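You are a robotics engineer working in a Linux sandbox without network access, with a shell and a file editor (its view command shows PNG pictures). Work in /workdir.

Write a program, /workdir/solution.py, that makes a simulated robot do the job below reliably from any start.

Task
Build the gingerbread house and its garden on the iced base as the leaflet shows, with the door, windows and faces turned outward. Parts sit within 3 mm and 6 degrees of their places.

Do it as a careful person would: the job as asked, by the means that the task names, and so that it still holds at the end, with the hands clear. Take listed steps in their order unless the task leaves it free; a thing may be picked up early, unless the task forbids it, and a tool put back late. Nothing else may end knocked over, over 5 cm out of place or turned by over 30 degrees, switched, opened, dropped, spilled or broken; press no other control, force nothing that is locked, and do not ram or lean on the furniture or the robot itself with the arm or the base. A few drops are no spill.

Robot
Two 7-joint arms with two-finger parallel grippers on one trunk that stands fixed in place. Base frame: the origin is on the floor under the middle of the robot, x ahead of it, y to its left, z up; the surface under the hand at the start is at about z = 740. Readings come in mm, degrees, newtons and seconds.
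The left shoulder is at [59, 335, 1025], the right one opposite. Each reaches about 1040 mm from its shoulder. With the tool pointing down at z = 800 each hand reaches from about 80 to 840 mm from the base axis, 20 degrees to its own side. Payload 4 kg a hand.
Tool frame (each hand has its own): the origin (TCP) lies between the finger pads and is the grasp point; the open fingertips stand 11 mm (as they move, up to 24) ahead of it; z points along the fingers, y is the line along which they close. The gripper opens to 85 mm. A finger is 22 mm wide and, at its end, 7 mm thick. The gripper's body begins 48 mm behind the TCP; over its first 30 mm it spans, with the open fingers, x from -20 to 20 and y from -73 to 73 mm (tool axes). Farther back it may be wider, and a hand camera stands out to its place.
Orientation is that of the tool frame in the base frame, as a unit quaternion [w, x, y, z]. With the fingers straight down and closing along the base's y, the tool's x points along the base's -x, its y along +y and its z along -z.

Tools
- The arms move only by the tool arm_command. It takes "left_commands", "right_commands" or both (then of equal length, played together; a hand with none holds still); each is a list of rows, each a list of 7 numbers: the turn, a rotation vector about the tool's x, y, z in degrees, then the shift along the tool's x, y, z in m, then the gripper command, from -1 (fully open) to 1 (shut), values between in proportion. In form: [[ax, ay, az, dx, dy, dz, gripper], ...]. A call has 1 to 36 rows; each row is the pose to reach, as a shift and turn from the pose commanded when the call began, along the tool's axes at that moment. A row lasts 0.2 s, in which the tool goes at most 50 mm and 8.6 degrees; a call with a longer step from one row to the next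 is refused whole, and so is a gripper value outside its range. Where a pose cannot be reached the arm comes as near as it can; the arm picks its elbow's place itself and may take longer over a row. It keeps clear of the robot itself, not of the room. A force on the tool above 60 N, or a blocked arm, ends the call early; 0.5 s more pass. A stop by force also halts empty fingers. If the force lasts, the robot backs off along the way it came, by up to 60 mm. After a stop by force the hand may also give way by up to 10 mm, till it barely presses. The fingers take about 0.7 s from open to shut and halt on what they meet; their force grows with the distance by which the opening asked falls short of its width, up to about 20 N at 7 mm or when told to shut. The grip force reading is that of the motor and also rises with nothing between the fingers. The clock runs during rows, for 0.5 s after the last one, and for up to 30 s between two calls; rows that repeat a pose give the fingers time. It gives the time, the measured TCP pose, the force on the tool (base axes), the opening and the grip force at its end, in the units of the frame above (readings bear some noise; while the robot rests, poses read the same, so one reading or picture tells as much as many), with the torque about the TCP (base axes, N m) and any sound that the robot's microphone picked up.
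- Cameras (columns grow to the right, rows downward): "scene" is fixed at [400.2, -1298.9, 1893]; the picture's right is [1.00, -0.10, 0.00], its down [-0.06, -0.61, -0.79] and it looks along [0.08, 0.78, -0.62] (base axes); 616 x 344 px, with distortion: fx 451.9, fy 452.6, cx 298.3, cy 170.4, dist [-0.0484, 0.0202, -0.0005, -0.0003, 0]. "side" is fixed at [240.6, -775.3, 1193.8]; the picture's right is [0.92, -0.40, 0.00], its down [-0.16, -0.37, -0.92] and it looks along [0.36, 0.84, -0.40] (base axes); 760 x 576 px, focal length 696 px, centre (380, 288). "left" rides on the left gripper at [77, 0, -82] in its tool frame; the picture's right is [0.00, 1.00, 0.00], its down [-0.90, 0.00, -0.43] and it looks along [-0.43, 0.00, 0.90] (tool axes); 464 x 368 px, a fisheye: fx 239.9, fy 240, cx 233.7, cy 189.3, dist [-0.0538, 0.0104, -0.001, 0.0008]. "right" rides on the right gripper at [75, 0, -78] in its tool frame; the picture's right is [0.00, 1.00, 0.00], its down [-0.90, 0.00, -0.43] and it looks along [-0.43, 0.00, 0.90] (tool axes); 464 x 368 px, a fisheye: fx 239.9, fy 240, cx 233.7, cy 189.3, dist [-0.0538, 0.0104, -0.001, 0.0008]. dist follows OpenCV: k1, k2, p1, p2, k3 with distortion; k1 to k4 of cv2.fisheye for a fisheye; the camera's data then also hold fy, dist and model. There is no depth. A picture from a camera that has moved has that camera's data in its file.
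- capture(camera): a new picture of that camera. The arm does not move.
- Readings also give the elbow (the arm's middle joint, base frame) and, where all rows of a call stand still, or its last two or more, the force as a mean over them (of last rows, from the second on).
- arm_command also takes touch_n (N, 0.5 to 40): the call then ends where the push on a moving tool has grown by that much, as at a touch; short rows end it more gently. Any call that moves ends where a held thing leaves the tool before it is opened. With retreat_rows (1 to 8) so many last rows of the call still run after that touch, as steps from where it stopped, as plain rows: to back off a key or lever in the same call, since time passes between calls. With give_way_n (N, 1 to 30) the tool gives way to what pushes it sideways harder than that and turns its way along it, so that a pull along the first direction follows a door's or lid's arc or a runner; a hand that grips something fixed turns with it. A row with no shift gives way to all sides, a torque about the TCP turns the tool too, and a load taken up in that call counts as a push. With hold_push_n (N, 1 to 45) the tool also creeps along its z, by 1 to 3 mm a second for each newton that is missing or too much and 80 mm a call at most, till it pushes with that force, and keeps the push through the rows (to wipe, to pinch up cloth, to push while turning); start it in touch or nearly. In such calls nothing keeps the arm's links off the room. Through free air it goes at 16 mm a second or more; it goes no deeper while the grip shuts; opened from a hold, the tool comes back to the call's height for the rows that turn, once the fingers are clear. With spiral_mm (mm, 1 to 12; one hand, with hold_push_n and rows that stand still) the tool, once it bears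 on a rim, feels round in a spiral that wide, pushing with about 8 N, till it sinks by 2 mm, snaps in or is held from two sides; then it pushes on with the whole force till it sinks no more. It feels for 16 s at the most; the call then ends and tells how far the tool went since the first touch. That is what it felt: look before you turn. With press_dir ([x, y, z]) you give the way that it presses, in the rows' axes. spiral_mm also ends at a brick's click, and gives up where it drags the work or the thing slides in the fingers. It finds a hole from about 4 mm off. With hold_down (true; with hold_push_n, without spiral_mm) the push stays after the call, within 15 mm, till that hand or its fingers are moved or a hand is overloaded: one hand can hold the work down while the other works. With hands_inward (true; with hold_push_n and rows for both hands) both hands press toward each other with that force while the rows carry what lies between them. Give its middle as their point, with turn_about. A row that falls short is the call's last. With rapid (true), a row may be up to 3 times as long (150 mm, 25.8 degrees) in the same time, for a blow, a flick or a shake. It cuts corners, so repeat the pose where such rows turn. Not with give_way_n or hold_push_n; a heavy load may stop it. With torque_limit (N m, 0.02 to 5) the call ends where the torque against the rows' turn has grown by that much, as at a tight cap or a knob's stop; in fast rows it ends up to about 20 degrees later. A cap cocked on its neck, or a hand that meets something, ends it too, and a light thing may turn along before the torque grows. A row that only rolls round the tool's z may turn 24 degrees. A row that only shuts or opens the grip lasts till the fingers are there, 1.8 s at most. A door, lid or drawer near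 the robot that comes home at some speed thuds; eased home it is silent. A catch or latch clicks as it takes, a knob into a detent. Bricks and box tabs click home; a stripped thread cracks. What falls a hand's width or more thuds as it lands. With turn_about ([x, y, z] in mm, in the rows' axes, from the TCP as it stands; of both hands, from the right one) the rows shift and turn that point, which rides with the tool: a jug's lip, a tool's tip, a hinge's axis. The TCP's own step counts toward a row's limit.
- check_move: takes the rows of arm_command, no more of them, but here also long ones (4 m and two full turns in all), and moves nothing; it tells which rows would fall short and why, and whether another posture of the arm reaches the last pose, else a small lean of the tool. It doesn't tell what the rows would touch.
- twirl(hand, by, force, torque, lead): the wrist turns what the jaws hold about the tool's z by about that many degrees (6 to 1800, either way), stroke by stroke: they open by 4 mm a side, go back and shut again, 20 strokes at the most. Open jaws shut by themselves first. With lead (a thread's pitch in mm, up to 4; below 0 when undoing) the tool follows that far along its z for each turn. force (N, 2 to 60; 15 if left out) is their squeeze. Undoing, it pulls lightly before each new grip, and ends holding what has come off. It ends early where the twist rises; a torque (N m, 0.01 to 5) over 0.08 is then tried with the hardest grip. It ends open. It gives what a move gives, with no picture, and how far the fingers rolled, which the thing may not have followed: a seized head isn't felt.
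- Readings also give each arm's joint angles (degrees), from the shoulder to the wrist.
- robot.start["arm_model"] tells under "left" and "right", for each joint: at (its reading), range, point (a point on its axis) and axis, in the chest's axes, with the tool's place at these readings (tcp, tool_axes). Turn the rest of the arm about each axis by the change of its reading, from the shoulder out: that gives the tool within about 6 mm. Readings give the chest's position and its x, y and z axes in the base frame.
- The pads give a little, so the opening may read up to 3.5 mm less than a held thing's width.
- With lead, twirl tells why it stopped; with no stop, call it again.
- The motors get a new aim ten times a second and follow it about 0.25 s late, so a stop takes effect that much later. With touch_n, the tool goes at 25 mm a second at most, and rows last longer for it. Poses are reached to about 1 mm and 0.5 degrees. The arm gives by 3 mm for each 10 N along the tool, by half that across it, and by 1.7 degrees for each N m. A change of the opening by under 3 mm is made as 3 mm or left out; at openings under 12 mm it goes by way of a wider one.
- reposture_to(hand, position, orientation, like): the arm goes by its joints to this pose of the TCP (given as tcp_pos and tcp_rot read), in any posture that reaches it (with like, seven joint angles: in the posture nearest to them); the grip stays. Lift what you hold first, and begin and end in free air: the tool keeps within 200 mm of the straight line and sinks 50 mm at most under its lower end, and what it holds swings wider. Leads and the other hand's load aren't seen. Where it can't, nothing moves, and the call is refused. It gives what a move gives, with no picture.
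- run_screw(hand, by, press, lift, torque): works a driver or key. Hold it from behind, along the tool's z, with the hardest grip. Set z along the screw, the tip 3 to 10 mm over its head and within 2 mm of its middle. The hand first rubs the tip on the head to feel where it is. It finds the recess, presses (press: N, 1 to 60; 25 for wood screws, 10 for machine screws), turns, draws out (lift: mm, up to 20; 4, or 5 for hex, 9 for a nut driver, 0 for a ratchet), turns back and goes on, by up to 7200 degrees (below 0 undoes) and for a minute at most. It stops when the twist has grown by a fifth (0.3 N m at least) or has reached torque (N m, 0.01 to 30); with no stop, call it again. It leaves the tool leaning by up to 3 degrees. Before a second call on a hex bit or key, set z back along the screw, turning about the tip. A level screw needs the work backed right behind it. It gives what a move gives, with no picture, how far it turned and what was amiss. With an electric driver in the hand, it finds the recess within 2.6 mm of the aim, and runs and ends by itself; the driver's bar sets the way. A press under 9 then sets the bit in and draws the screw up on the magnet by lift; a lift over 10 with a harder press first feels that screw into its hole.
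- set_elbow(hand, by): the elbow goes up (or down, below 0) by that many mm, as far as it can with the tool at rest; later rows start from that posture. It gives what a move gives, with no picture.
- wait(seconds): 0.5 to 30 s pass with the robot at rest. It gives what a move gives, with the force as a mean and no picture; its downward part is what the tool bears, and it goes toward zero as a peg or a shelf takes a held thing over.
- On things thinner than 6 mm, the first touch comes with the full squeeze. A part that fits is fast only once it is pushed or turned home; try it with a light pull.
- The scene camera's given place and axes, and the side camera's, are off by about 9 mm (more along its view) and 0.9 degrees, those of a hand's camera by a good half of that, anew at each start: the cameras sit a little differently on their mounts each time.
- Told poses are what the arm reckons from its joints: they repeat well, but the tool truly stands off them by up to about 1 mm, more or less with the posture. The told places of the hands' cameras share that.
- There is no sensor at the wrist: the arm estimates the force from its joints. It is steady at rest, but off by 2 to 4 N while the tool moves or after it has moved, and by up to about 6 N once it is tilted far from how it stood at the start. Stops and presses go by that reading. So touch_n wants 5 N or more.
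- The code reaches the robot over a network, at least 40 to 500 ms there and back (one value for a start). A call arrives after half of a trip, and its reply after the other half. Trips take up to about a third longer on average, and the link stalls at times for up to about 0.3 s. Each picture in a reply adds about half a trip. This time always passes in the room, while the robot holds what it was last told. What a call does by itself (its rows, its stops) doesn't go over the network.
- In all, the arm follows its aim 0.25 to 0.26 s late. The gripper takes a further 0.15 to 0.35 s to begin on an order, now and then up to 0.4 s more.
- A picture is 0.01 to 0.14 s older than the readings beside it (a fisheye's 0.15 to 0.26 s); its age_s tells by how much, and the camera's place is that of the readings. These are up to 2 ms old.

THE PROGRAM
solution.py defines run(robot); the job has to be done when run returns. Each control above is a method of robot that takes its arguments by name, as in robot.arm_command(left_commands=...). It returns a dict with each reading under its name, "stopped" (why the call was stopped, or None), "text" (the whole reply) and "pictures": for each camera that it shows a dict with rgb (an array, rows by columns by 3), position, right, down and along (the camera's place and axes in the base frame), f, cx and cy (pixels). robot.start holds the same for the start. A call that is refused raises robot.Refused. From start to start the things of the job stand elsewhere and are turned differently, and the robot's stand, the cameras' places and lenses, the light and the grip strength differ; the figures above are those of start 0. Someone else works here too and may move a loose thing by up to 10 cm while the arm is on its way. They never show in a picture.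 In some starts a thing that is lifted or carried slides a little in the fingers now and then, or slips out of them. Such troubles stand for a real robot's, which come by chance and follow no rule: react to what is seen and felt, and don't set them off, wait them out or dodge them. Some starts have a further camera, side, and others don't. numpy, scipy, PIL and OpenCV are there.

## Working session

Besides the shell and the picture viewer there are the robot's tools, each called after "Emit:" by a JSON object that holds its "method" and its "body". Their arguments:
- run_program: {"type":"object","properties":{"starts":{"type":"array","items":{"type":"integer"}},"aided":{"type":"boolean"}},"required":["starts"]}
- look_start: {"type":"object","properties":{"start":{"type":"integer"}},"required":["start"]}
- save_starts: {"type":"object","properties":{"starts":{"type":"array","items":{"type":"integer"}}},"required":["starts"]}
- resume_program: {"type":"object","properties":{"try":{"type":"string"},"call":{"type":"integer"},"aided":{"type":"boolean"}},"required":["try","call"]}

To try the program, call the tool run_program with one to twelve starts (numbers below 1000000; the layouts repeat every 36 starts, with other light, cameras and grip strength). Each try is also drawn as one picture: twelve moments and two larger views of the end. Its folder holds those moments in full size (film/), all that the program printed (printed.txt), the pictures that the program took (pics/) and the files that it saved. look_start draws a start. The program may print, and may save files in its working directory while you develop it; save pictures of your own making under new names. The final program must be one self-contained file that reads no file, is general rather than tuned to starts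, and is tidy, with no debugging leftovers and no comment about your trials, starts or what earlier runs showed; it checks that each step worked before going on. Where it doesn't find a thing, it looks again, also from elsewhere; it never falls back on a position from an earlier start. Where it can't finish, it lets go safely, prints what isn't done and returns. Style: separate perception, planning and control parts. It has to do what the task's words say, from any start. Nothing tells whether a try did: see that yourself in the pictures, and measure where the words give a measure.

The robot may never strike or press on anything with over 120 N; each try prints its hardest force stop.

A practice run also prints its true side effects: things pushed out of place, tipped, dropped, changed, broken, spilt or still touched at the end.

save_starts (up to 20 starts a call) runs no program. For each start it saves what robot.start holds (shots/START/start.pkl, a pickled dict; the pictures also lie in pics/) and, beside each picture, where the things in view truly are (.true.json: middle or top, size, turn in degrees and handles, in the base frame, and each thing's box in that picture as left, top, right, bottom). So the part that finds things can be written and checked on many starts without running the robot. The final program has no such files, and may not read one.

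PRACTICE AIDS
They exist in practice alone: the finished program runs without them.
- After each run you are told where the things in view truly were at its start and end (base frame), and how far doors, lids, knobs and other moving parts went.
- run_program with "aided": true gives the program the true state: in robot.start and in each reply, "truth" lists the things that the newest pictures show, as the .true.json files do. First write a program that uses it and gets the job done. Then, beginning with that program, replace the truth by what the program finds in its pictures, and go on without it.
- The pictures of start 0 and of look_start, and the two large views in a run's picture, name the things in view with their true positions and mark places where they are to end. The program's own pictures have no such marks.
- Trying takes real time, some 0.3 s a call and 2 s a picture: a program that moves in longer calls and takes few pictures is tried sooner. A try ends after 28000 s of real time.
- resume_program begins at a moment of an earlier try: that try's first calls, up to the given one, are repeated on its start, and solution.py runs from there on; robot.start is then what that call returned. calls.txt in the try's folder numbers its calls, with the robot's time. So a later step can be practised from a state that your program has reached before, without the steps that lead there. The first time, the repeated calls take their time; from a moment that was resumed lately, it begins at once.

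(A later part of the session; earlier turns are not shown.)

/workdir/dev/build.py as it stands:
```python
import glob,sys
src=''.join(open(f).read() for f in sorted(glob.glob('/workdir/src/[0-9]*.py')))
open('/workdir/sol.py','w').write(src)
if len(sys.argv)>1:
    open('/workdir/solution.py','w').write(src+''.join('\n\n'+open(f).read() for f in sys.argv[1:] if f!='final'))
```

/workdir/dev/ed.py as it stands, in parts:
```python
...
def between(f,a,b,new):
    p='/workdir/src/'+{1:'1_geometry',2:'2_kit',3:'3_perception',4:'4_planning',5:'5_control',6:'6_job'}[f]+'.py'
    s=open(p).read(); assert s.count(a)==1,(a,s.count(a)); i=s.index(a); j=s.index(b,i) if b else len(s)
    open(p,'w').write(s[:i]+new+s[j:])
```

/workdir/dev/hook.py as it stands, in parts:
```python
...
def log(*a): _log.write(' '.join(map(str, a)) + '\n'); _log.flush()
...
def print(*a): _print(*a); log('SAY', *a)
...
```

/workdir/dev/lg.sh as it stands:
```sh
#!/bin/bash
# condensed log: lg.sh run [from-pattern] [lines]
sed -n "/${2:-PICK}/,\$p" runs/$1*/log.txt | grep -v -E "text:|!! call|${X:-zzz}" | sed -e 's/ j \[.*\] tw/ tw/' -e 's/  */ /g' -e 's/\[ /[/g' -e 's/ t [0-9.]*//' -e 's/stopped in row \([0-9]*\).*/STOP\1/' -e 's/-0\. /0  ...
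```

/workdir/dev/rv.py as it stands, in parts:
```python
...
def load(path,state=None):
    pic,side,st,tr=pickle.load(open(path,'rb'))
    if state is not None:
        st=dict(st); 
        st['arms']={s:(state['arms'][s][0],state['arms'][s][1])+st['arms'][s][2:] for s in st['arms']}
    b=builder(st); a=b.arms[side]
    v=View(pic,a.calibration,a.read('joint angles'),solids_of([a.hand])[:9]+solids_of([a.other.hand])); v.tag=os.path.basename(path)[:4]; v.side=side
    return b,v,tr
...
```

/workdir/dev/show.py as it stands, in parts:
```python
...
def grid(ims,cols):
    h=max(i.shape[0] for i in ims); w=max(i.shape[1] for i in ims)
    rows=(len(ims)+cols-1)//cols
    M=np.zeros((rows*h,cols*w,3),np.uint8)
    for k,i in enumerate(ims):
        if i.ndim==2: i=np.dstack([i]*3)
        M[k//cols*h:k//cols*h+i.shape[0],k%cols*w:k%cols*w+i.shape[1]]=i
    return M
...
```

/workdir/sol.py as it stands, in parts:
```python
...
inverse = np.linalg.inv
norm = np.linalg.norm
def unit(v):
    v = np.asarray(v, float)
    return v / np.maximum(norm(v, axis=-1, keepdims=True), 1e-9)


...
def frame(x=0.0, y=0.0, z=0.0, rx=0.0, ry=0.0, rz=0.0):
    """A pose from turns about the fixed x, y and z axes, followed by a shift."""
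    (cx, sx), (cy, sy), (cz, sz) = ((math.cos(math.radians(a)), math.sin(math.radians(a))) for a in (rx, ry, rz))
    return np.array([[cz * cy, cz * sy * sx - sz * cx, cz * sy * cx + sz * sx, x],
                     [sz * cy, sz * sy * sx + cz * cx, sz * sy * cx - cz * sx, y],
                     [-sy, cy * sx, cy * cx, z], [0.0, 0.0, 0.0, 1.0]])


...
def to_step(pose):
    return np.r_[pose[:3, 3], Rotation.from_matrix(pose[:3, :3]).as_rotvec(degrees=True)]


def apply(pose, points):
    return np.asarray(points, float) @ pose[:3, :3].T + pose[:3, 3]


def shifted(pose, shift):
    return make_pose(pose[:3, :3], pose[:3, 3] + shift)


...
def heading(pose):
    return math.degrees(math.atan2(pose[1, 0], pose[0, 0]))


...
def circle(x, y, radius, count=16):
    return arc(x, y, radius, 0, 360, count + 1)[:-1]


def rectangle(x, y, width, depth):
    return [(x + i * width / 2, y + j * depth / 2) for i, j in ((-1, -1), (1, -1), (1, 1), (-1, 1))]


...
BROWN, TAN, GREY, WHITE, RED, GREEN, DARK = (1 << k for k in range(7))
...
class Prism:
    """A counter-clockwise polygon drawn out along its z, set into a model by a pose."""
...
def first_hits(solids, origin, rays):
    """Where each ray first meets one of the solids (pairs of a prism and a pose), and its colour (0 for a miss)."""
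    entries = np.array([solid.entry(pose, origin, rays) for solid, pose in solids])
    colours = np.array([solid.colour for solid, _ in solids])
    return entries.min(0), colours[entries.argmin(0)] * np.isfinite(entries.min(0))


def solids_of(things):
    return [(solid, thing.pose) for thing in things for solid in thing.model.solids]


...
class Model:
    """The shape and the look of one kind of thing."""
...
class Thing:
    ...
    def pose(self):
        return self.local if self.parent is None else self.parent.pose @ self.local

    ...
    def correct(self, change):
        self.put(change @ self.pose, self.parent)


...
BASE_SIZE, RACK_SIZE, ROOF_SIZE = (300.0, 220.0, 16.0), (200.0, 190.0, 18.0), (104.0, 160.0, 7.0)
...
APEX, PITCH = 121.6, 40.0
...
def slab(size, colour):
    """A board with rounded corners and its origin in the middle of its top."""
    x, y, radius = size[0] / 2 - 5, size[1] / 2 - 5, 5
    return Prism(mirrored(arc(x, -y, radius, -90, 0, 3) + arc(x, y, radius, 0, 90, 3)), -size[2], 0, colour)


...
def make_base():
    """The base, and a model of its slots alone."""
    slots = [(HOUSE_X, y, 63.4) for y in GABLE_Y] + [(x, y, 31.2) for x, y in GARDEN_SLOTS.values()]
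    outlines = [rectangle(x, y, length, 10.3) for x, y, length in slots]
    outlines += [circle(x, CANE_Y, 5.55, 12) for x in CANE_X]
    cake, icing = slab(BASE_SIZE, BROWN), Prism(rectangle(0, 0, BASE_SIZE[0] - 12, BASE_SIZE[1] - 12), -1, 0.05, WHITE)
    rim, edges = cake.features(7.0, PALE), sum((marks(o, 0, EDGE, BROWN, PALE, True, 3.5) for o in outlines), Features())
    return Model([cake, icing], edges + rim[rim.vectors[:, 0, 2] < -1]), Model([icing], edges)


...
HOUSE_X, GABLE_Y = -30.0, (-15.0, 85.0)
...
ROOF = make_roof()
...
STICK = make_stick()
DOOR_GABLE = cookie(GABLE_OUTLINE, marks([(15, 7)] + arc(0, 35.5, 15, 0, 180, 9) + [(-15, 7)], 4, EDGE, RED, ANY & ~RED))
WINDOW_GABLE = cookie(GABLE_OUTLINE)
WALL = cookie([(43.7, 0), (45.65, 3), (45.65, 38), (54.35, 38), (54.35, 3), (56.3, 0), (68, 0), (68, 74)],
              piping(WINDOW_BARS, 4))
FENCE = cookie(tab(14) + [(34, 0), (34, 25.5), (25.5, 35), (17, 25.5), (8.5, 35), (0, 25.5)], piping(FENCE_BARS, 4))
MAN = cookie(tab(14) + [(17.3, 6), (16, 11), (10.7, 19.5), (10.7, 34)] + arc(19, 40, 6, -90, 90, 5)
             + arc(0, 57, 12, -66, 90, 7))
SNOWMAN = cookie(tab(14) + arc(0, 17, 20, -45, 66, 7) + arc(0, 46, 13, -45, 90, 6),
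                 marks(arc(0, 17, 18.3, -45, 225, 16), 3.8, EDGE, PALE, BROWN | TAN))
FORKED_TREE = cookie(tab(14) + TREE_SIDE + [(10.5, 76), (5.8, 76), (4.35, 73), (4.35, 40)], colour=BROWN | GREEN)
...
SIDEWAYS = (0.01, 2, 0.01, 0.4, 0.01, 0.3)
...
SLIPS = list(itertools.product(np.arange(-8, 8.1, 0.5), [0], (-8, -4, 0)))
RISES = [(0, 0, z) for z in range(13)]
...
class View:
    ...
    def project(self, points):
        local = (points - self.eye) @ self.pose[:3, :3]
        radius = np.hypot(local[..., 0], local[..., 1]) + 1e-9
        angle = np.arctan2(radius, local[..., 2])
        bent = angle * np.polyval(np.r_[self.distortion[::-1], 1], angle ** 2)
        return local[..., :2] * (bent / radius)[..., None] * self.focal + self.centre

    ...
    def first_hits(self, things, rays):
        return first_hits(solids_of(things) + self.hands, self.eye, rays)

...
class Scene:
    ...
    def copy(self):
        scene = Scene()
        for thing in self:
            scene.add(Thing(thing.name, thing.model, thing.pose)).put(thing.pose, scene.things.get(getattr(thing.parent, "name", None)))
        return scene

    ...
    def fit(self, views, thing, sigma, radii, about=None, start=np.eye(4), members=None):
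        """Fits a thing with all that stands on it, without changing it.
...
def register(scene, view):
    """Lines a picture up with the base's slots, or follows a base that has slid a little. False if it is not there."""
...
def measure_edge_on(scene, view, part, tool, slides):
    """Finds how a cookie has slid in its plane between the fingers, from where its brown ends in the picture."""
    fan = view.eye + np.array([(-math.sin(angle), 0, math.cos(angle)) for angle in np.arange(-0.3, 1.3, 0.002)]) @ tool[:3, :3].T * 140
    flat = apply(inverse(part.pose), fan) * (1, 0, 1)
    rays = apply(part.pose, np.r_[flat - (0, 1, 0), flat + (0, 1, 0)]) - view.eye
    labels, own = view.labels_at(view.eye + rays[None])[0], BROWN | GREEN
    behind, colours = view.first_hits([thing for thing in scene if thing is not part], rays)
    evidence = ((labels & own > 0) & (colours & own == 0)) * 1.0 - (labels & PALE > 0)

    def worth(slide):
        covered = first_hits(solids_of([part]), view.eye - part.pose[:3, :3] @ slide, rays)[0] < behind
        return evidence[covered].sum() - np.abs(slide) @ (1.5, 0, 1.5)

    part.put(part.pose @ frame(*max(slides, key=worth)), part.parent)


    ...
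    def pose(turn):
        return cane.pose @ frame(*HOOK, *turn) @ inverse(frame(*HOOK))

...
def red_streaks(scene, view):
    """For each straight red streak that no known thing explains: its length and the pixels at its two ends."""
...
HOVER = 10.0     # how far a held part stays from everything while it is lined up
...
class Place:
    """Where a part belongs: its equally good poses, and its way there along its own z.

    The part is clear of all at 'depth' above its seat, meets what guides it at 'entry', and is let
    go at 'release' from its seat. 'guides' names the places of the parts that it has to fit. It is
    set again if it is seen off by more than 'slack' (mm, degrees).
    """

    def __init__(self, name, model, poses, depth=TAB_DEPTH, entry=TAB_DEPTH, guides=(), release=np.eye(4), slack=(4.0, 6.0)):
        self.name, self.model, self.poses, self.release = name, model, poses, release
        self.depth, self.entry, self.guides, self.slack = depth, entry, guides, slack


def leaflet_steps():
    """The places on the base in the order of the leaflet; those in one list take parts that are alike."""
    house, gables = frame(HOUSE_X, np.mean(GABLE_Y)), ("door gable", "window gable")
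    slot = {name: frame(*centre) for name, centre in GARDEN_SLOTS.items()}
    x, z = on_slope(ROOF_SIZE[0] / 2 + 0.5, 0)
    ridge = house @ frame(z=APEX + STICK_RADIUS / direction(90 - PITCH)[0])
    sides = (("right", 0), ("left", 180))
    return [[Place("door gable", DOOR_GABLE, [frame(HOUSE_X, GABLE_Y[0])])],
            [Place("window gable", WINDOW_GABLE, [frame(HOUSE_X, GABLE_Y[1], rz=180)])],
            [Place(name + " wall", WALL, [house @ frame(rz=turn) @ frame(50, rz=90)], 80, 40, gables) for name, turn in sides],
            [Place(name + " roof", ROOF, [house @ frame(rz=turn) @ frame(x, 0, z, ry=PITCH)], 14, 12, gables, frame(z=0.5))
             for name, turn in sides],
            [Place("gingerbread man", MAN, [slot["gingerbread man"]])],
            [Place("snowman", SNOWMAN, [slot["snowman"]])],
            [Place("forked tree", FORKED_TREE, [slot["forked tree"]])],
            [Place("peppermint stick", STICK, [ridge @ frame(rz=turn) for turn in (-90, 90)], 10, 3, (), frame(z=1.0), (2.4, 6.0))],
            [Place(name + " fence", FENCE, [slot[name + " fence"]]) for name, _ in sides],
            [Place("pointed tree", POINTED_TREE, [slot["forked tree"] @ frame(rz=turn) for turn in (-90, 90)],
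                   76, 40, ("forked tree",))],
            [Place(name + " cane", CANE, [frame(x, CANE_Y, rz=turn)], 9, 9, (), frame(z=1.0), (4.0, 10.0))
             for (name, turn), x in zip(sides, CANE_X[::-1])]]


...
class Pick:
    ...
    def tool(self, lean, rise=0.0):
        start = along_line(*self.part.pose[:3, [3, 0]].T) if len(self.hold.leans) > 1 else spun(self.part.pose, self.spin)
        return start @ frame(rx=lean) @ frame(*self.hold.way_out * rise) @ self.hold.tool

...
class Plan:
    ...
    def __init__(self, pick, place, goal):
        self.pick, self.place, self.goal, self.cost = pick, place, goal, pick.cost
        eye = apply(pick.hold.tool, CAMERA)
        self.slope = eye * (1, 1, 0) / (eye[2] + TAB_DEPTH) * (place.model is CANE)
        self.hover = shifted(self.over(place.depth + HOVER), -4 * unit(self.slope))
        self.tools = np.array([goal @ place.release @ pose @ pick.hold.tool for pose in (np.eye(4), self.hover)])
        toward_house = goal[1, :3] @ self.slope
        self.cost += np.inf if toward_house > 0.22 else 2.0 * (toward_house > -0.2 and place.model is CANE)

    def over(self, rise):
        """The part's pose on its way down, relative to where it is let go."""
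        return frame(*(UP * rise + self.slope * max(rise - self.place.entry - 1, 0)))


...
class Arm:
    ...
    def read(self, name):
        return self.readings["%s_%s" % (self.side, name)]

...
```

View /workdir/runs/050_start47/film.png

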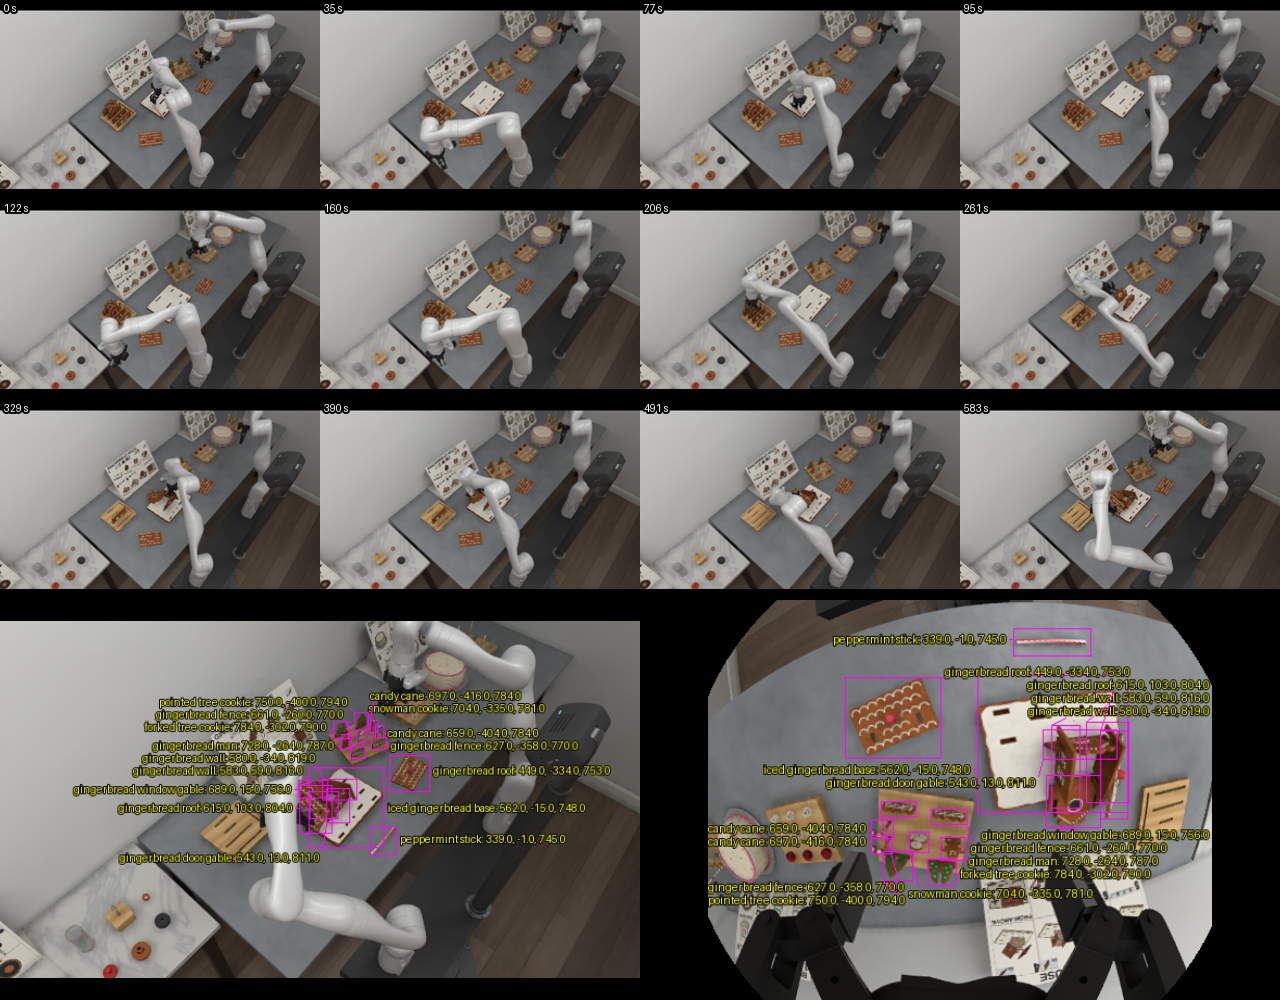

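```bash
cd /workdir && W=150 X="fit base|look" dev/lg.sh 050_start64 "PICK pepp" 16; echo ...;  W=150 X="fit base" dev/lg.sh 050_start64 "PICK door" 44
```

```text
PICK peppermint stick right call 66 cost 5.8 lean 0 hold [-37.07 0 22.75 -18.82 0 179.01] cpu 48
 move 67 left [380 620 1090.] err [-3.27 0.29 -3.65 -0.25 -0.4 0.1 ] F [0.4, -0.4, 0.3] w 85.2 0.0 tw -131 
 move 68 left [380 620 1090.] err [-0.17 -0.51 -0.13 -0.15 0.16 0.23] F [1.6, 0.1, 1.2] w 85.2 0.0 tw -131 
 move 69 right [671.68 -207.13 822.75] err [-1.31 0.88 1.6 -0.11 0.04 -0.21] F [-3.3, -0.4, -0.2] w 23.6 0.0 tw 29 
 stick (array([707.67, -205.87, 745. ]), -177.6, 0.0)
 move 71 right [670.64 -207.46 807.75] err [0.7 0.74 0.07 -0.07 0.04 -0.34] F [-1.8, 1.2, -0.3] w 23.6 0.0 tw 30 
 move 72 right [670.64 -207.46 767.75] err [0.02 0.04 0.4 -0.13 0.04 0.12] F [-0.7, -1.2, 0.1] w 23.6 0.2 tw 33 
 grip 73 right 7.2 9.6 6.9
 move 74 right [670.74 -207.47 782.47] err [0.26 0.43 0.17 -0.08 0.03 0.08] F [-1.3, -0.8, -0.6] w 9.6 6.4 tw 32 
PUT free spot call 74
 move 76 right [648.62 -111.88 997.83] err [0.29 -0.59 -0.1 -0.15 -0.02 -0.2 ] F [-2.1, 0.8, 0.2] w 85.2 0.1 tw -53 
 stick (array([732.79, -95.42, 745. ]), -123.8, 0.0)
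SAY Setback: the peppermint stick slipped out of the hand.
PICK peppermint stick right call 77 cost 5.8 lean 0 hold [-37.07 0 22.75 -18.82 0 179.01] cpu 55
 move 78 right [712.17 -126.23 822.75] err [-0.12 0.52 0.02 0.05 0.02 0.12] F [-1.5, -0.8, 0.8] w 23.6 0.0 tw -36 
 stick (array([733.15, -95.21, 745. ]), -123.9, 0.0)
...
PICK door gable left call 89 cost 1.2 lean 3 hold [0 0 115.38 0 0 180 ] cpu 55
 move 90 right [380 -620 1090.] err [0.64 0.33 1.42 0.1 0.17 -0.32] F [-1.6, 0.7, -0.1] w 17.2 0.2 tw -72 
 move 92 left [744.87 207.58 928.15] err [1.61 5.28 4.8 -0.39 -0.11 0.36] F [1.0, 0.5, 0.4] w 35.5 0.0 tw 78 
 move 93 left [744.87 207.58 928.15] err [0.37 0.87 1.32 -0.39 -0.11 0.37] F [0.4, -0.6, 0.1] w 35.5 0.0 tw 79 
 look v094 left
 fit wall rack 1 [-1.38 -1.19 -0.01 0 0 -0.05] 364/433
 fit door gable 1 [0.17 0.21 0.01 0.26 0.01 -0.15] 72/111
 move 95 left [744.76 208.78 913.17] err [1.02 0.53 0.56 0.18 -0.05 0.15] F [0.7, -0.7, 0.4] w 35.5 0.1 tw 78 
 move 96 left [746.85 208.65 873.22] err [-0.16 0.5 0.81 0.18 -0.05 0.12] F [1.3, -0.3, 1.6] w 35.5 0.0 tw 77 
 grip 97 left 23 23.6 0.1
 grip 98 left 6.4 7.2 0.1
 grip 99 left 23 23.2 0.1
 grip 100 left 6.33 6.8 2.3
 move 101 left [745.51 208.99 887.77] err [0.19 0.37 0.47 -0.04 -0.03 -0.21] F [0.8, -0.4, 0.3] w 6.8 2.3 tw 77 
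PUT door gable call 101
 move 102 left [460.33 -78.7 892.97] err [-0.25 -0.61 1. 0.11 0.01 -0.3 ] F [1.5, 0.0, -1.0] w 6.8 1.9 tw -63 
 look v103 left
 slid [-2.5 0 0 ] true or gable [0.15 0.61 1.21] dyaw -0.3 tilt 0
 move 104 left [462.6 -76.14 885.98] err [0.32 0.22 -0.2 -0.12 0 -0.15] F [0.9, -0.4, 0.1] w 6.8 1.9 tw -63 
 move 105 left [462.57 -75.9 870.97] err [0.29 0.37 0.19 -0.08 0.01 -0.11] F [0.4, -0.3, 0.4] w 6.8 1.8 tw -63 
 look v106 left
 slid [0 0 12.] true or gable [-0.71 0.94 -10.6 ] dyaw -0.3 tilt 0
 move 107 left [462.89 -76.25 880.97] err [0.05 0.19 -0.01 -0.06 0 -0.07] F [0.8, -0.1, -0.4] w 6.8 2.2 tw -63 
 move 108 left [462.6 -76.14 880.98] err [0.23 0.31 0.3 -0.11 0.01 -0.15] F [0.7, -0.1, -0.4] w 6.8 2.4 tw -63 
 look v109 left
 slid [0.5 0 0 ] true or gable [-1.15 1.16 -11.49] dyaw -0.3 tilt 0
 move 110 left [462.09 -76.01 873.98] err [0.17 0.25 0.3 0.02 0.01 -0.19] F [1.3, 0.2, 1.0] w 6.8 2.2 tw -63 
 move 111 left [462.07 -76.04 858.98] err [0.19 0.43 -6.81 0.13 0.01 -0.14] F [0.2, -0.8, 1.4] w 6.8 2.6 tw -63 STOP6
 look v112 left
 slid [0 0 7.] true or gable [-0.61 1.01 -12.6 ] dyaw -0.4 tilt 0
 move 113 left [462.3 -76.45 875.79] err [-0.7 -0.29 -0.89 -0.12 -0.01 0 ] F [1.3, 0.2, 0.0] w 6.8 2.4 tw -63 
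 move 114 left [462.09 -76.01 875.78] err [-0.53 0.07 -0.4 0.02 0.01 0.38] F [1.5, 0.6, -0.2] w 6.8 1.9 tw -63 
 look v115 left
 slid [0.5 0 0 ] true or gable [-1.38 0.87 -11.19] dyaw 0.2 tilt 1
 move 116 left [463.38 -75.87 868.78] err [-0.03 -0.53 -0.41 -0.02 0.01 0.4 ] F [0.8, -0.8, 0.1] w 6.8 2.3 tw -63 
 move 117 left [463.37 -75.84 853.78] err [0.54 -0.05 -7.51 0.1 0.01 0.28] F [0.5, -0.7, 0.0] w 6.8 2.6 tw -63 STOP6
 look v118 left
 slid [0 0 12.] true or gable [-2.76 0.49 -18.29] dyaw 0.2 tilt 0
 move 119 left [463.91 -75.74 871.28] err [-0.4 -0.45 -0.89 -0.12 -0.01 0 ] F [0.8, -0.7, 0.0] w 6.8 2.4 tw -63 
 move 120 left [461.59 -76.03 871.28] err [-0.09 -0.11 -0.7 -0.02 0.01 -0.17] F [0.1, -0.3, 0.5] w 6.8 2.0 tw -63 
 look v121 left
 slid [6. 0 -0.] true or gable [-5.34 0.79 -12.49] dyaw -0.3 tilt 6
 move 122 left [455.59 -76.28 871.28] err [-0.42 0.21 -0.18 -0.02 0.01 -0.17] F [0.8, 0.1, 0.6] w 6.8 2.0 tw -64 
 look v123 left
```

```bash
cd /workdir && cat > dev/t49.py <<'E'
"""edge-on evidence: run:tag..."""
from dev.rv import *
import sys
ims=[]
for a in sys.argv[1:]:
    r,tag=a.split(':'); tag=int(tag)
    b,view,tr=load(glob.glob('runs/%s*/v%03d.pkl'%(r,tag))[0]); a=b.arms[view.side]; part=a.load; tool=a.pose; scene=b.scene
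    fan = view.eye + np.array([(-math.sin(angle), 0, math.cos(angle)) for angle in np.arange(-0.3, 1.3, 0.002)]) @ tool[:3, :3].T * 140
    flat = apply(inverse(part.pose), fan) * (1, 0, 1)
    rays = apply(part.pose, flat) - view.eye
    S=2; im=up(view.rgb.astype(np.uint8),S)
    for slide,dx,col in (((0,0,0),-16,(0,255,0)),((0,0,12),16,(255,0,255))):
        behind, colours = view.first_hits([t for t in scene if t is not part], rays)
        cov=first_hits(solids_of([part]), view.eye - part.pose[:3, :3] @ slide, rays)[0] < behind
        for p in view.project(view.eye+rays[cov]): cv2.circle(im,(int(p[0]*S+dx),int(p[1]*S)),0,col,-1)
    for p in view.project(view.eye+rays[colours&(BROWN|GREEN)>0]): cv2.circle(im,(int(p[0]*S+24),int(p[1]*S)),0,(255,255,0),-1)
    ims.append(im[:,S*130:S*340])
sv('a',grid(ims,min(4,len(ims))))
E
grep -n -A12 "PUT snowman" runs/050_start44/log.txt | grep -E "look|slid" | cut -c1-120; python -m dev.t49 050_start64:103 050_start64:106
```

```text
277-  look v162 right t 361.7
279-    slid [3.5 0.  0. ] true n cookie [-2.99 -0.06 -0.56] dyaw 0.6 tilt 0
284-  look v165 right t 366.3
285-    slid [-0.  0.  4.] true n cookie [-3.03  0.17 -3.16] dyaw -0.2 tilt 3
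371-  look v219 right t 442.8
373-    slid [-0.5 -0.   0. ] true n cookie [0.27 0.57 0.6 ] dyaw 0.5 tilt 1
376-  look v222 right t 447.8
377-    slid [ 0. -0.  1.] true n cookie [ 0.14  0.35 -0.91] dyaw 0.5 tilt 1
381-  look v226 right t 456.5
```

View /workdir/v/a.png

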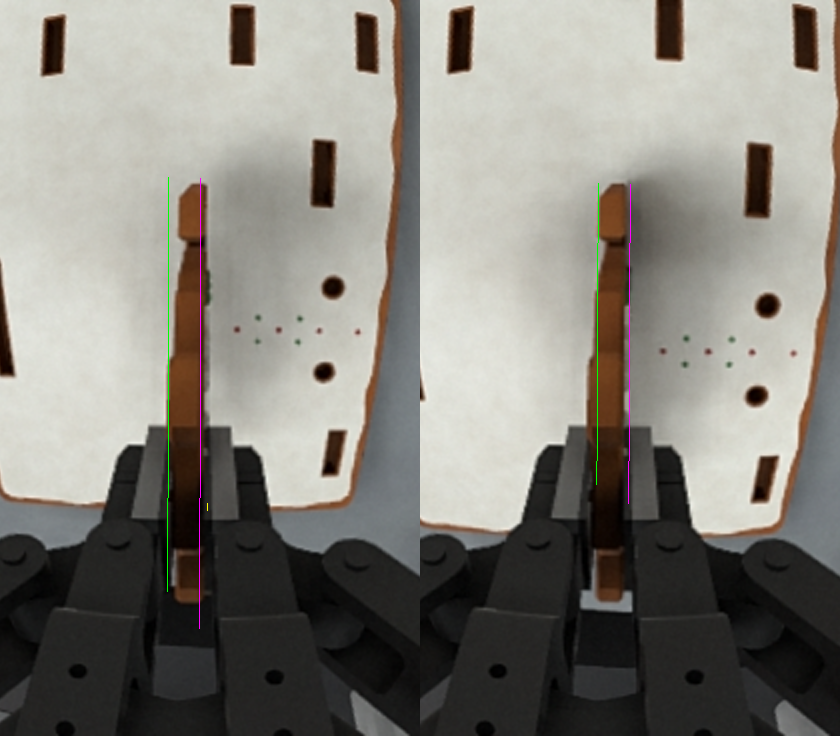

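```bash
cd /workdir && cat > dev/t50.py <<'E'
"""replays edge-on measures: python -m dev.t50 RUNPREFIX; prints residual vs truth"""
from dev.rv import *
import sys,re
def tru(b,tr,t):
    c=apply(t.pose,t.model.middle); x=min(tr,key=lambda x:norm(np.array(x['centre'])-c))
    return t.pose[:3,:3].T@(np.array(x['centre'])-c),x['tilt']
for d in sorted(sum((glob.glob('runs/%s*'%p) for p in sys.argv[1:]),[])):
    L=open(d+'/log.txt').read().split('\n'); out=[]; n=0
    for i,l in enumerate(L):
        if l.startswith('PUT'): n=0
        if 'look v' in l: tag=l.split()[1]; li=i
        if 'slid' in l and 'true' in l:
            n+=1
            if n>2: continue
            b,v,tr=load('%s/%s.pkl'%(d,tag)); a=b.arms[v.side]; t=a.load; rise=not any('fit base' in x for x in L[li:i]) and n==2
            if not rise:
                register(b.scene,v); t.correct(b.scene.fit([v],t,SIDEWAYS,(6,3,2),a.pose@frame(z=12)).change)
            p0=t.pose; before=tru(b,tr,t)[0]
            measure_edge_on(b.scene,v,t,a.pose,RISES if rise else SLIPS); s=to_step(inverse(p0)@t.pose)[:3]; e,tilt=tru(b,tr,t)
            if rise: out.append('r%d/%.0f'%(round(s[2]),before[2])+('!'+tag if abs(e[2])>2.9 else ''))
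            else: out.append('| %s %.1f/%.1f%s'%(t.name.split()[-1][:4],s[0],before[0],' z%d'%round(s[2]) if abs(s[2])>.5 else '')+('!'+tag if abs(e[0])>1.8 else ''))
    print(d[5:],' '.join(out).replace('-0.0','0').replace('-0 ','0 '),flush=True)
E
python -m dev.t50 050 044_start4 047
```

```text
044_start4 | gabl 0.5/1.0 | gabl 1.5/1.8 | wall 0.0/0.5 | wall 2.0/2.1 | man -1.5/0.9!v231 | snow -1.0/2.2!v248 | tree 0.5/1.2 | fenc 0.0/1.2 | fenc -1.5/-0.2 | tree 0.0/0.1
047_start4 | tree 0/1.5 r4/0!v337
050_start42 | gabl -2.5/-2.0 r0/1 | gabl -0.5/-0.8 r0/1 | wall -1.0/-1.3 r0/0 | wall 0.0/-0.8 r0/0 | man -1.5/-1.1 r1/0 | snow 0.0/-0.4 r0/0 | tree 0.5/-0.8 r0/0 | fenc 0.5/-0.4 r0/1 | fenc -4.5/-1.2 z-4!v237 | fenc -8.0/3.0!v239 | fenc 0/45.1!v284 r0/4!v287 | fenc -6.5/45.5 z-4!v297 | fenc -8.0/52.3!v299 | fenc 0.5/91.2!v348 r0/6!v351
050_start44 | gabl 0.5/0.5 r0/0 | gabl -1.0/-0.5 r0/1 | wall 0/-0.8 r0/0 | wall 0.0/1.7 | wall 0.0/0.8 | man 2.0/-0.7!v145 r1/0 | snow 3.5/-0.9!v162 r4/1!v165 | snow 0/-7.7!v198 r12/9 | snow -0.5/-1.7 r1/0 | tree -1.5/-2.1 r0/0 | fenc -1.5/-1.2 r1/1 | fenc 0.5/-0.1 r0/1 | tree 1.5/3.0 r0/-0
050_start47 | gabl -1.5/1.1!v084 r0/1 | wall 8.0/-1.9!v128 | wall 8.0/-10.5!v130 | wall -8.0/1.8!v181 | wall -8.0/9.4!v183
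050_start61 | gabl 0/1.7 r2/1 | gabl 2.5/1.8 r0/1 | wall -0.5/-0.1 r0/0 | wall 3.5/3.6 r0/0 | man 2.0/-0.3!v190 r1/0 | snow 1.5/1.2 r0/0 | fenc -0.5/-0.8 r0/1 | fenc -1.5/-0.1 r0/1
050_start62 
050_start64 | gabl -2.5/-1.4 r12/1!v106 | gabl 2.5/0.7 r0/-11!v143 | gabl -5.0/-4.2 | gabl 0/1.2 | gabl -0.5/0.6 r9/-5!v206 | gabl -2.5/-1.7 | gabl 0.0/1.5 | gabl 0.0/-0.3 r0/-8!v266 | gabl -0.5/0 r12/-2!v298 | gabl 2.5/-0.2!v334 r12/-11!v337 | gabl 0.0/-1.3 r12/-11!v363 | gabl 8.0/0.7!v396 r0/-11!v398 | gabl -8.0/-7.2 | gabl -2.5/1.3!v447
```

```bash
cd /workdir && python -m dev.t49 050_start44:145 050_start44:162 050_start61:190 044_start4:248; W=150 X="fit base|look" dev/lg.sh 050_start42 "PICK first fence" 26
```

```text
PICK first fence left call 226 cost 1.8 lean 0 hold [-7.1 0 34.14 0 -35. 0 ] cpu 61
 move 227 right [380 -620 1090.] err [-0.68 -0.06 -0.29 -0.16 0.05 -0.17] F [0.1, 0.2, -1.1] w 84.8 0.1 tw -90 
 move 228 left [670.54 -185.99 847.14] err [1.03 0.36 0.5 0.09 -0.24 -0.31] F [-2.3, 0.0, 1.4] w 23.1 0.1 tw -112 
 fit garden rack 1 [0.28 1.13 0 0 0 0.26] 220/236
 fit first fence 1 [-0.16 0.1 -0.04 0.41 0.01 -0.1 ] 46/51
 move 230 left [671.51 -186.44 832.1 ] err [-0.39 -0.07 0.49 -0.08 0.12 0.07] F [-1.7, 1.7, 2.1] w 23.1 0.1 tw -111 
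 move 231 left [671.51 -186.43 792.1 ] err [-0.59 -0.86 -0.32 -0.09 0.13 0.06] F [-1.2, 1.0, 3.3] w 23.1 0.1 tw -109 
 grip 232 left 6.4 6.8 1.4
 grip 233 left 23 22.9 0.1
 grip 234 left 6.33 6.8 3.1
 move 235 left [670.92 -186.5 807. ] err [-0.14 -0.38 -0.16 -0.05 0.08 0.05] F [-1.7, 0.7, 1.2] w 6.8 3.3 tw -110 
PUT left fence call 235
 move 236 left [557.56 215.12 812.05] err [0.94 1.13 -0.08 0.01 -0.15 -0.09] F [-1.1, -0.8, 2.7] w 6.8 3.2 tw -65 
 slid [-4.5 0 -4. ] true ad fence [4.37 -0.85 4.95] dyaw 0.1 tilt 0
 move 238 left [556.38 210.65 816.05] err [-0.05 0.03 0 -0.37 -0.15 -0.15] F [-1.0, -0.3, 2.0] w 6.8 3.5 tw -65 
 slid [-8. 0 0.] true ad fence [12.05 -1.04 4.45] dyaw -0.1 tilt 0
 move 240 left [555.85 202.66 816.05] err [0.49 -0.04 0.48 0.29 0.17 -0.13] F [-0.9, -0.6, 2.3] w 6.8 3.2 tw -67 
 slid [-5. 0 0.] true ad fence [17.36 -2.04 4.2 ] dyaw -0.7 tilt 1
 move 242 left [554.92 197.69 816.06] err [-0.45 -0.09 0.41 0.01 0.17 -0.12] F [-0.8, -0.1, 2.3] w 6.8 3.2 tw -67 
 slid [-4.5 0 0 ] true ad fence [21.15 -2.93 4.6 ] dyaw -0.9 tilt 1
 move 244 left [554.05 193.22 809.07] err [-0.25 0.35 -0.34 0.04 0.15 0.38] F [-1.1, 0.2, 2.8] w 6.8 3.3 tw -67 
 move 245 left [553.84 193.14 794.02] err [-1.27 0.46 -1.26 0.02 -0.05 0.27] F [-1.8, -1.3, 6.7] w 6.8 2.9 tw -65 
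 slid [0 0 11.] true ad fence [21.79 -2.33 -1.21] dyaw -0.3 tilt 0
 move 247 left [554.31 192.81 805.78] err [0.81 0 0.65 0.02 0.12 0.19] F [-1.3, -0.2, 0.7] w 6.8 2.7 tw -66 
 move 248 left [554.05 193.22 805.79] err [-0.06 0.07 0.29 0.15 -0.02 -0.33] F [-1.1, -0.4, 0.9] w 6.8 2.7 tw -67 
 slid [-7. 0 0.] true ad fence [28.99 -3.5 -0.29] dyaw -0.8 tilt 1
```

View /workdir/v/a.png

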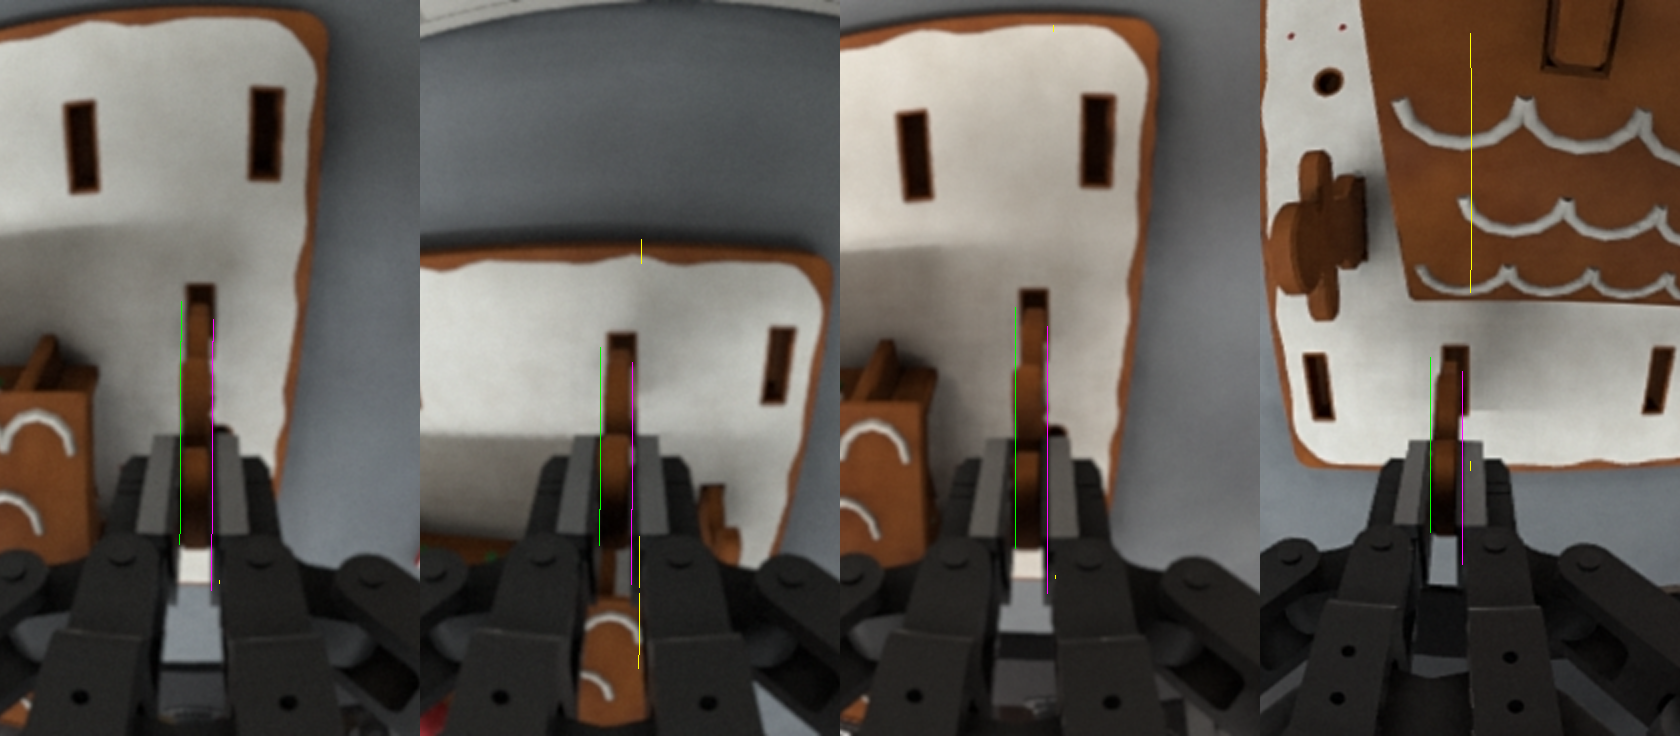

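```bash
cd /workdir && python -m dev.t49 050_start42:237 050_start42:239 050_start47:84
```

```text
(no output)
```

View /workdir/v/a.png

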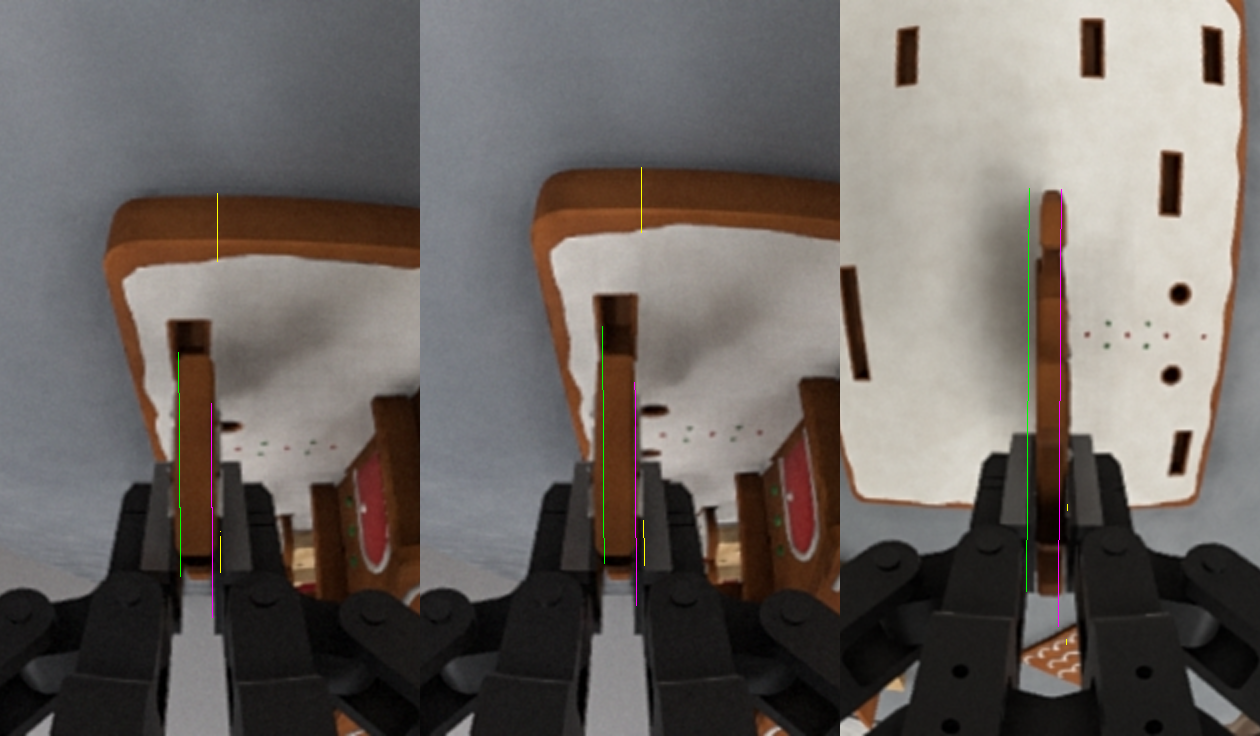

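```bash
cd /workdir && cat > /tmp/ed20.py <<'E'
from dev.ed import *
sub(2,'''    cake, icing = slab(BASE_SIZE, BROWN), Prism(rectangle(0, 0, BASE_SIZE[0] - 12, BASE_SIZE[1] - 12), -1, 0.05, WHITE)
''','''    cake, icing = slab(BASE_SIZE, BROWN), Prism(rectangle(0, 0, BASE_SIZE[0] - 20, BASE_SIZE[1] - 20), -1, 0.05, WHITE)
    mouths = [Prism(rectangle(x, y, length + 3, 13), 0, 0.1, BROWN) for x, y, length in slots]
''')
sub(2,'Model([cake, icing], edges','Model([cake, icing] + mouths, edges')
sub(3,'''    behind, colours = view.first_hits([thing for thing in scene if thing is not part], rays)
''','''    behind, colours = first_hits(solids_of(thing for thing in scene if thing is not part), view.eye, rays)
''')
sub(4,''' 'guides' names the places of the parts that it has to fit. It is
    set again if it is seen off by more than 'slack' (mm, degrees).
''',''' 'guides' names the places of the parts that it has to fit. It is
    set again if it is seen off by more than 'slack' (mm, degrees). It is lined up 'aside' along its
    y, where it shows against the icing rather than against its slot.
''')
sub(4,'''release=np.eye(4), slack=(4.0, 6.0)):
        self.name, self.model, self.poses, self.release = name, model, poses, release
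''','''release=np.eye(4), slack=(4.0, 6.0),
                 aside=0.0):
        self.name, self.model, self.poses, self.release, self.aside = name, model, poses, release, aside
''')
between(4,'    return [[Place("door gable"','            [Place("pointed tree"','''    return [[Place("door gable", DOOR_GABLE, [frame(HOUSE_X, GABLE_Y[0])])],
            [Place("window gable", WINDOW_GABLE, [frame(HOUSE_X, GABLE_Y[1], rz=180)])],
            [Place(name + " wall", WALL, [house @ frame(rz=turn) @ frame(50, rz=90)], 80, 40, gables) for name, turn in sides],
            [Place(name + " roof", ROOF, [house @ frame(rz=turn) @ frame(x, 0, z, ry=PITCH)], 14, 12, gables, frame(z=0.5))
             for name, turn in sides],
            *([Place(name, model, [slot[name]], aside=-10)]
              for name, model in (("gingerbread man", MAN), ("snowman", SNOWMAN), ("forked tree", FORKED_TREE))),
            [Place("peppermint stick", STICK, [ridge @ frame(rz=turn) for turn in (-90, 90)], 10, 3, (), frame(z=1.0), (2.4, 6.0))],
            [Place(name + " fence", FENCE, [slot[name + " fence"]], aside=10) for name, _ in sides],
''')
sub(4,"shifted(self.over(place.depth + HOVER), -4 * unit(self.slope))","shifted(self.over(place.depth + HOVER), (0, place.aside, 0) - 4 * unit(self.slope))")
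E
python /tmp/ed20.py; python dev/build.py; python -m dev.t50 050_start4[24] 050_start6[14] 044_start4 047; grep -E "stick|look" runs/050_start62/log.txt | tr '\n' ' ' | sed 's/  */ /g' | cut -c1-700; cat dev/vw.py | head -20
```

```text
044_start4 | gabl 0.5/1.0 | gabl 1.5/1.8 | wall 0.0/0.5 | wall 2.0/2.1 | man -1.0/0.9!v231 | snow 0/2.2!v248 | tree 0.5/1.2 | fenc 0.0/1.2 | fenc -1.5/-0.2 | tree 0.0/0.1
047_start4 | tree 0/1.5 r1/0
050_start42 | gabl -2.5/-2.0 r0/1 | gabl -0.5/-0.8 r0/1 | wall -1.0/-1.3 r0/0 | wall 0.0/-0.8 r0/0 | man -1.0/-1.1 r1/0 | snow 0.5/-0.4 r0/0 | tree 0.5/-0.8 r0/0 | fenc 0.5/-0.5 r0/1 | fenc 0.0/-1.2 | fenc 0.0/3.0!v239 | fenc 0/45.1!v284 r0/4!v287 | fenc 0.0/45.5!v297 | fenc 0.5/52.3!v299 | fenc 0.5/91.2!v348 r0/6!v351
050_start44 | gabl 0.5/0.5 r0/0 | gabl -1.0/-0.5 r0/1 | wall 0/-0.8 r0/0 | wall 0.0/1.7 | wall 0.0/0.8 | man 0/-0.7 r1/0 | snow -0.5/-0.9 r4/1!v165 | snow 0/-7.7!v198 r12/9 | snow -0.5/-1.7 r1/0 | tree -2.0/-2.1 r0/0 | fenc -1.0/-1.2 r1/1 | fenc 0.5/0 r0/1 | tree 1.5/3.0 r0/-0
050_start61 | gabl 0.0/1.7 r2/1 | gabl 2.5/1.8 r0/1 | wall -0.5/-0.1 r0/0 | wall 3.5/3.6 r0/0 | man 1.0/-0.3 r1/0 | snow 1.0/1.2 r0/0 | fenc -0.5/-0.8 r0/1 | fenc -0.5/-0.1 r0/1
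050_start64 | gabl -3.5/-1.4!v103 r1/1 | gabl 7.0/0.7 z-8!v141 r0/-11!v143 | gabl -5.5/-4.2 | gabl -0.5/1.2 | gabl 8.0/0.6 z-8!v203 r0/-5!v206 | gabl -0.5/-1.7 z-4 | gabl -1.5/1.5 z-8!v225 | gabl 7.5/-0.3 z-8!v263 r0/-8!v266 | gabl 0.0/0 z-8 r0/-2 | gabl 6.0/-0.2 z-8!v334 r0/-11!v337 | gabl 0.0/-1.3 z-8 r0/-11!v363 | gabl 6.5/0.7 z-8!v396 r0/-11!v398 | gabl -8.0/-7.2 | gabl -2.5/1.3!v447
 look v003 left t 3.2 look v004 right t 3.2 look v007 right t 16.8 look v009 right t 19.4 look v011 right t 21.9 look v013 right t 25.7 look v015 right t 27.8 look v018 left t 36.8 look v020 left t 40.4 look v022 left t 42.2 look v024 left t 45.9 look v026 left t 48.5 stick None look v028 left t 60.6 stick None look v031 right t 68.3 stick None look v034 left t 74.4 stick None look v037 right t 78.7 stick None look v040 left t 84.0 stick None look v043 right t 90.4 stick None look v046 left t 97.6 stick None look v049 right t 105.4 stick None look v052 left t 112.8 stick None look v055 right t 119.4 stick None SAY Stopped: the peppermint stick was not found. Not done: door gable, window gabl
"""vw.py run tag[:thing,...] ... : draw the model features on logged views (as believed; name+ = refitted)"""
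from dev.rv import *
import sys
run=glob.glob('runs/%s*'%sys.argv[1])[0]; ims=[]
for a in sys.argv[2:]:
    tag,_,names=a.partition(':')
    b,v,tr=load('%s/v%03d.pkl'%(run,int(tag)))
    im=up(v.rgb.astype(np.uint8),2)
    for n in [x for x in names.split(',') if x]:
        refit=n.endswith('+'); n=n.rstrip('+')
        if n=='held':
            arm=[a for a in b.arms.values() if a.load][0]; t=arm.load; f=b.scene.fit([v],t,IN_HAND,(10,6,3,2),about=arm.pose@frame(z=12))
        else:
            t=b.scene[n.replace('_',' ')]; f=b.scene.fit([v],t,FLAT if t.parent is None else IN_SLOT,(10,5,3,2))
        if refit: t.correct(f.change)
        print(tag,t.name,f.step,f.hits,f.count)
        draw(v,b.scene,b.scene.family(t),im=im)
    cv2.putText(im,tag,(5,25),0,0.8,(255,255,0),2); ims.append(im)
if os.path.exists('v/a.png'): os.remove('v/a.png')
sv('a',grid(ims,2))
```

```bash
cd /workdir && cat > dev/t51.py <<'E'
from dev.rv import *
import sys
run=glob.glob('runs/%s*'%sys.argv[1])[0]; ims=[]
for tag in sys.argv[2:]:
    b,v,tr=load('%s/v%03d.pkl'%(run,int(tag)),pickle.load(open(run+'/end.pkl','rb')))
    t=[x for x in tr if 'stick' in x['name']]
    print(tag,[(round(l),p.round().tolist()) for l,p in red_streaks(b.scene,v)], b.scene['leaflet'].pose[:3,3], heading(b.scene['leaflet'].pose))
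    c=v.project(np.array(t[0]['centre'])).astype(int) if t else (230,180)
    im=v.rgb.astype(np.uint8).copy(); im2=im.copy(); im2[v.labels==RED]=(255,0,255)
    c=np.clip(c,90,(464-90,368-90))
    ims+=[up(x[c[1]-90:c[1]+90,c[0]-90:c[0]+90],2) for x in (im,im2)]
sv('a',grid(ims,4))
E
python -m dev.t51 050_start62 28 34 46 3
```

```text
28 [(117, [[393.0, 22.0], [411.0, 83.0]])] [823.13  20.32 740.1 ] -90.05249280852368
34 [(125, [[291.0, 281.0], [266.0, 311.0]])] [823.13  20.32 740.1 ] -90.05249280852368
46 [(150, [[269.0, 55.0], [259.0, 158.0]])] [823.13  20.32 740.1 ] -90.05249280852368
3 [(35, [[64.0, 53.0], [55.0, 54.0]]), (26, [[328.0, 106.0], [338.0, 110.0]]), (85, [[13.0, 166.0], [25.0, 162.0]]), (88, [[28.0, 174.0], [16.0, 179.0]]), (136, [[159.0, 201.0], [215.0, 204.0]]), (46, [[263.0, 218.0], [277.0, 227.0]]), (60, [[96.0, 231.0], [93.0, 243.0]]), (20, [[172.0, 247.0], [178.0, 245.0]]), (28, [[206.0, 260.0], [201.0, 266.0]])] [-5000.     0.     0.] 0.0
```

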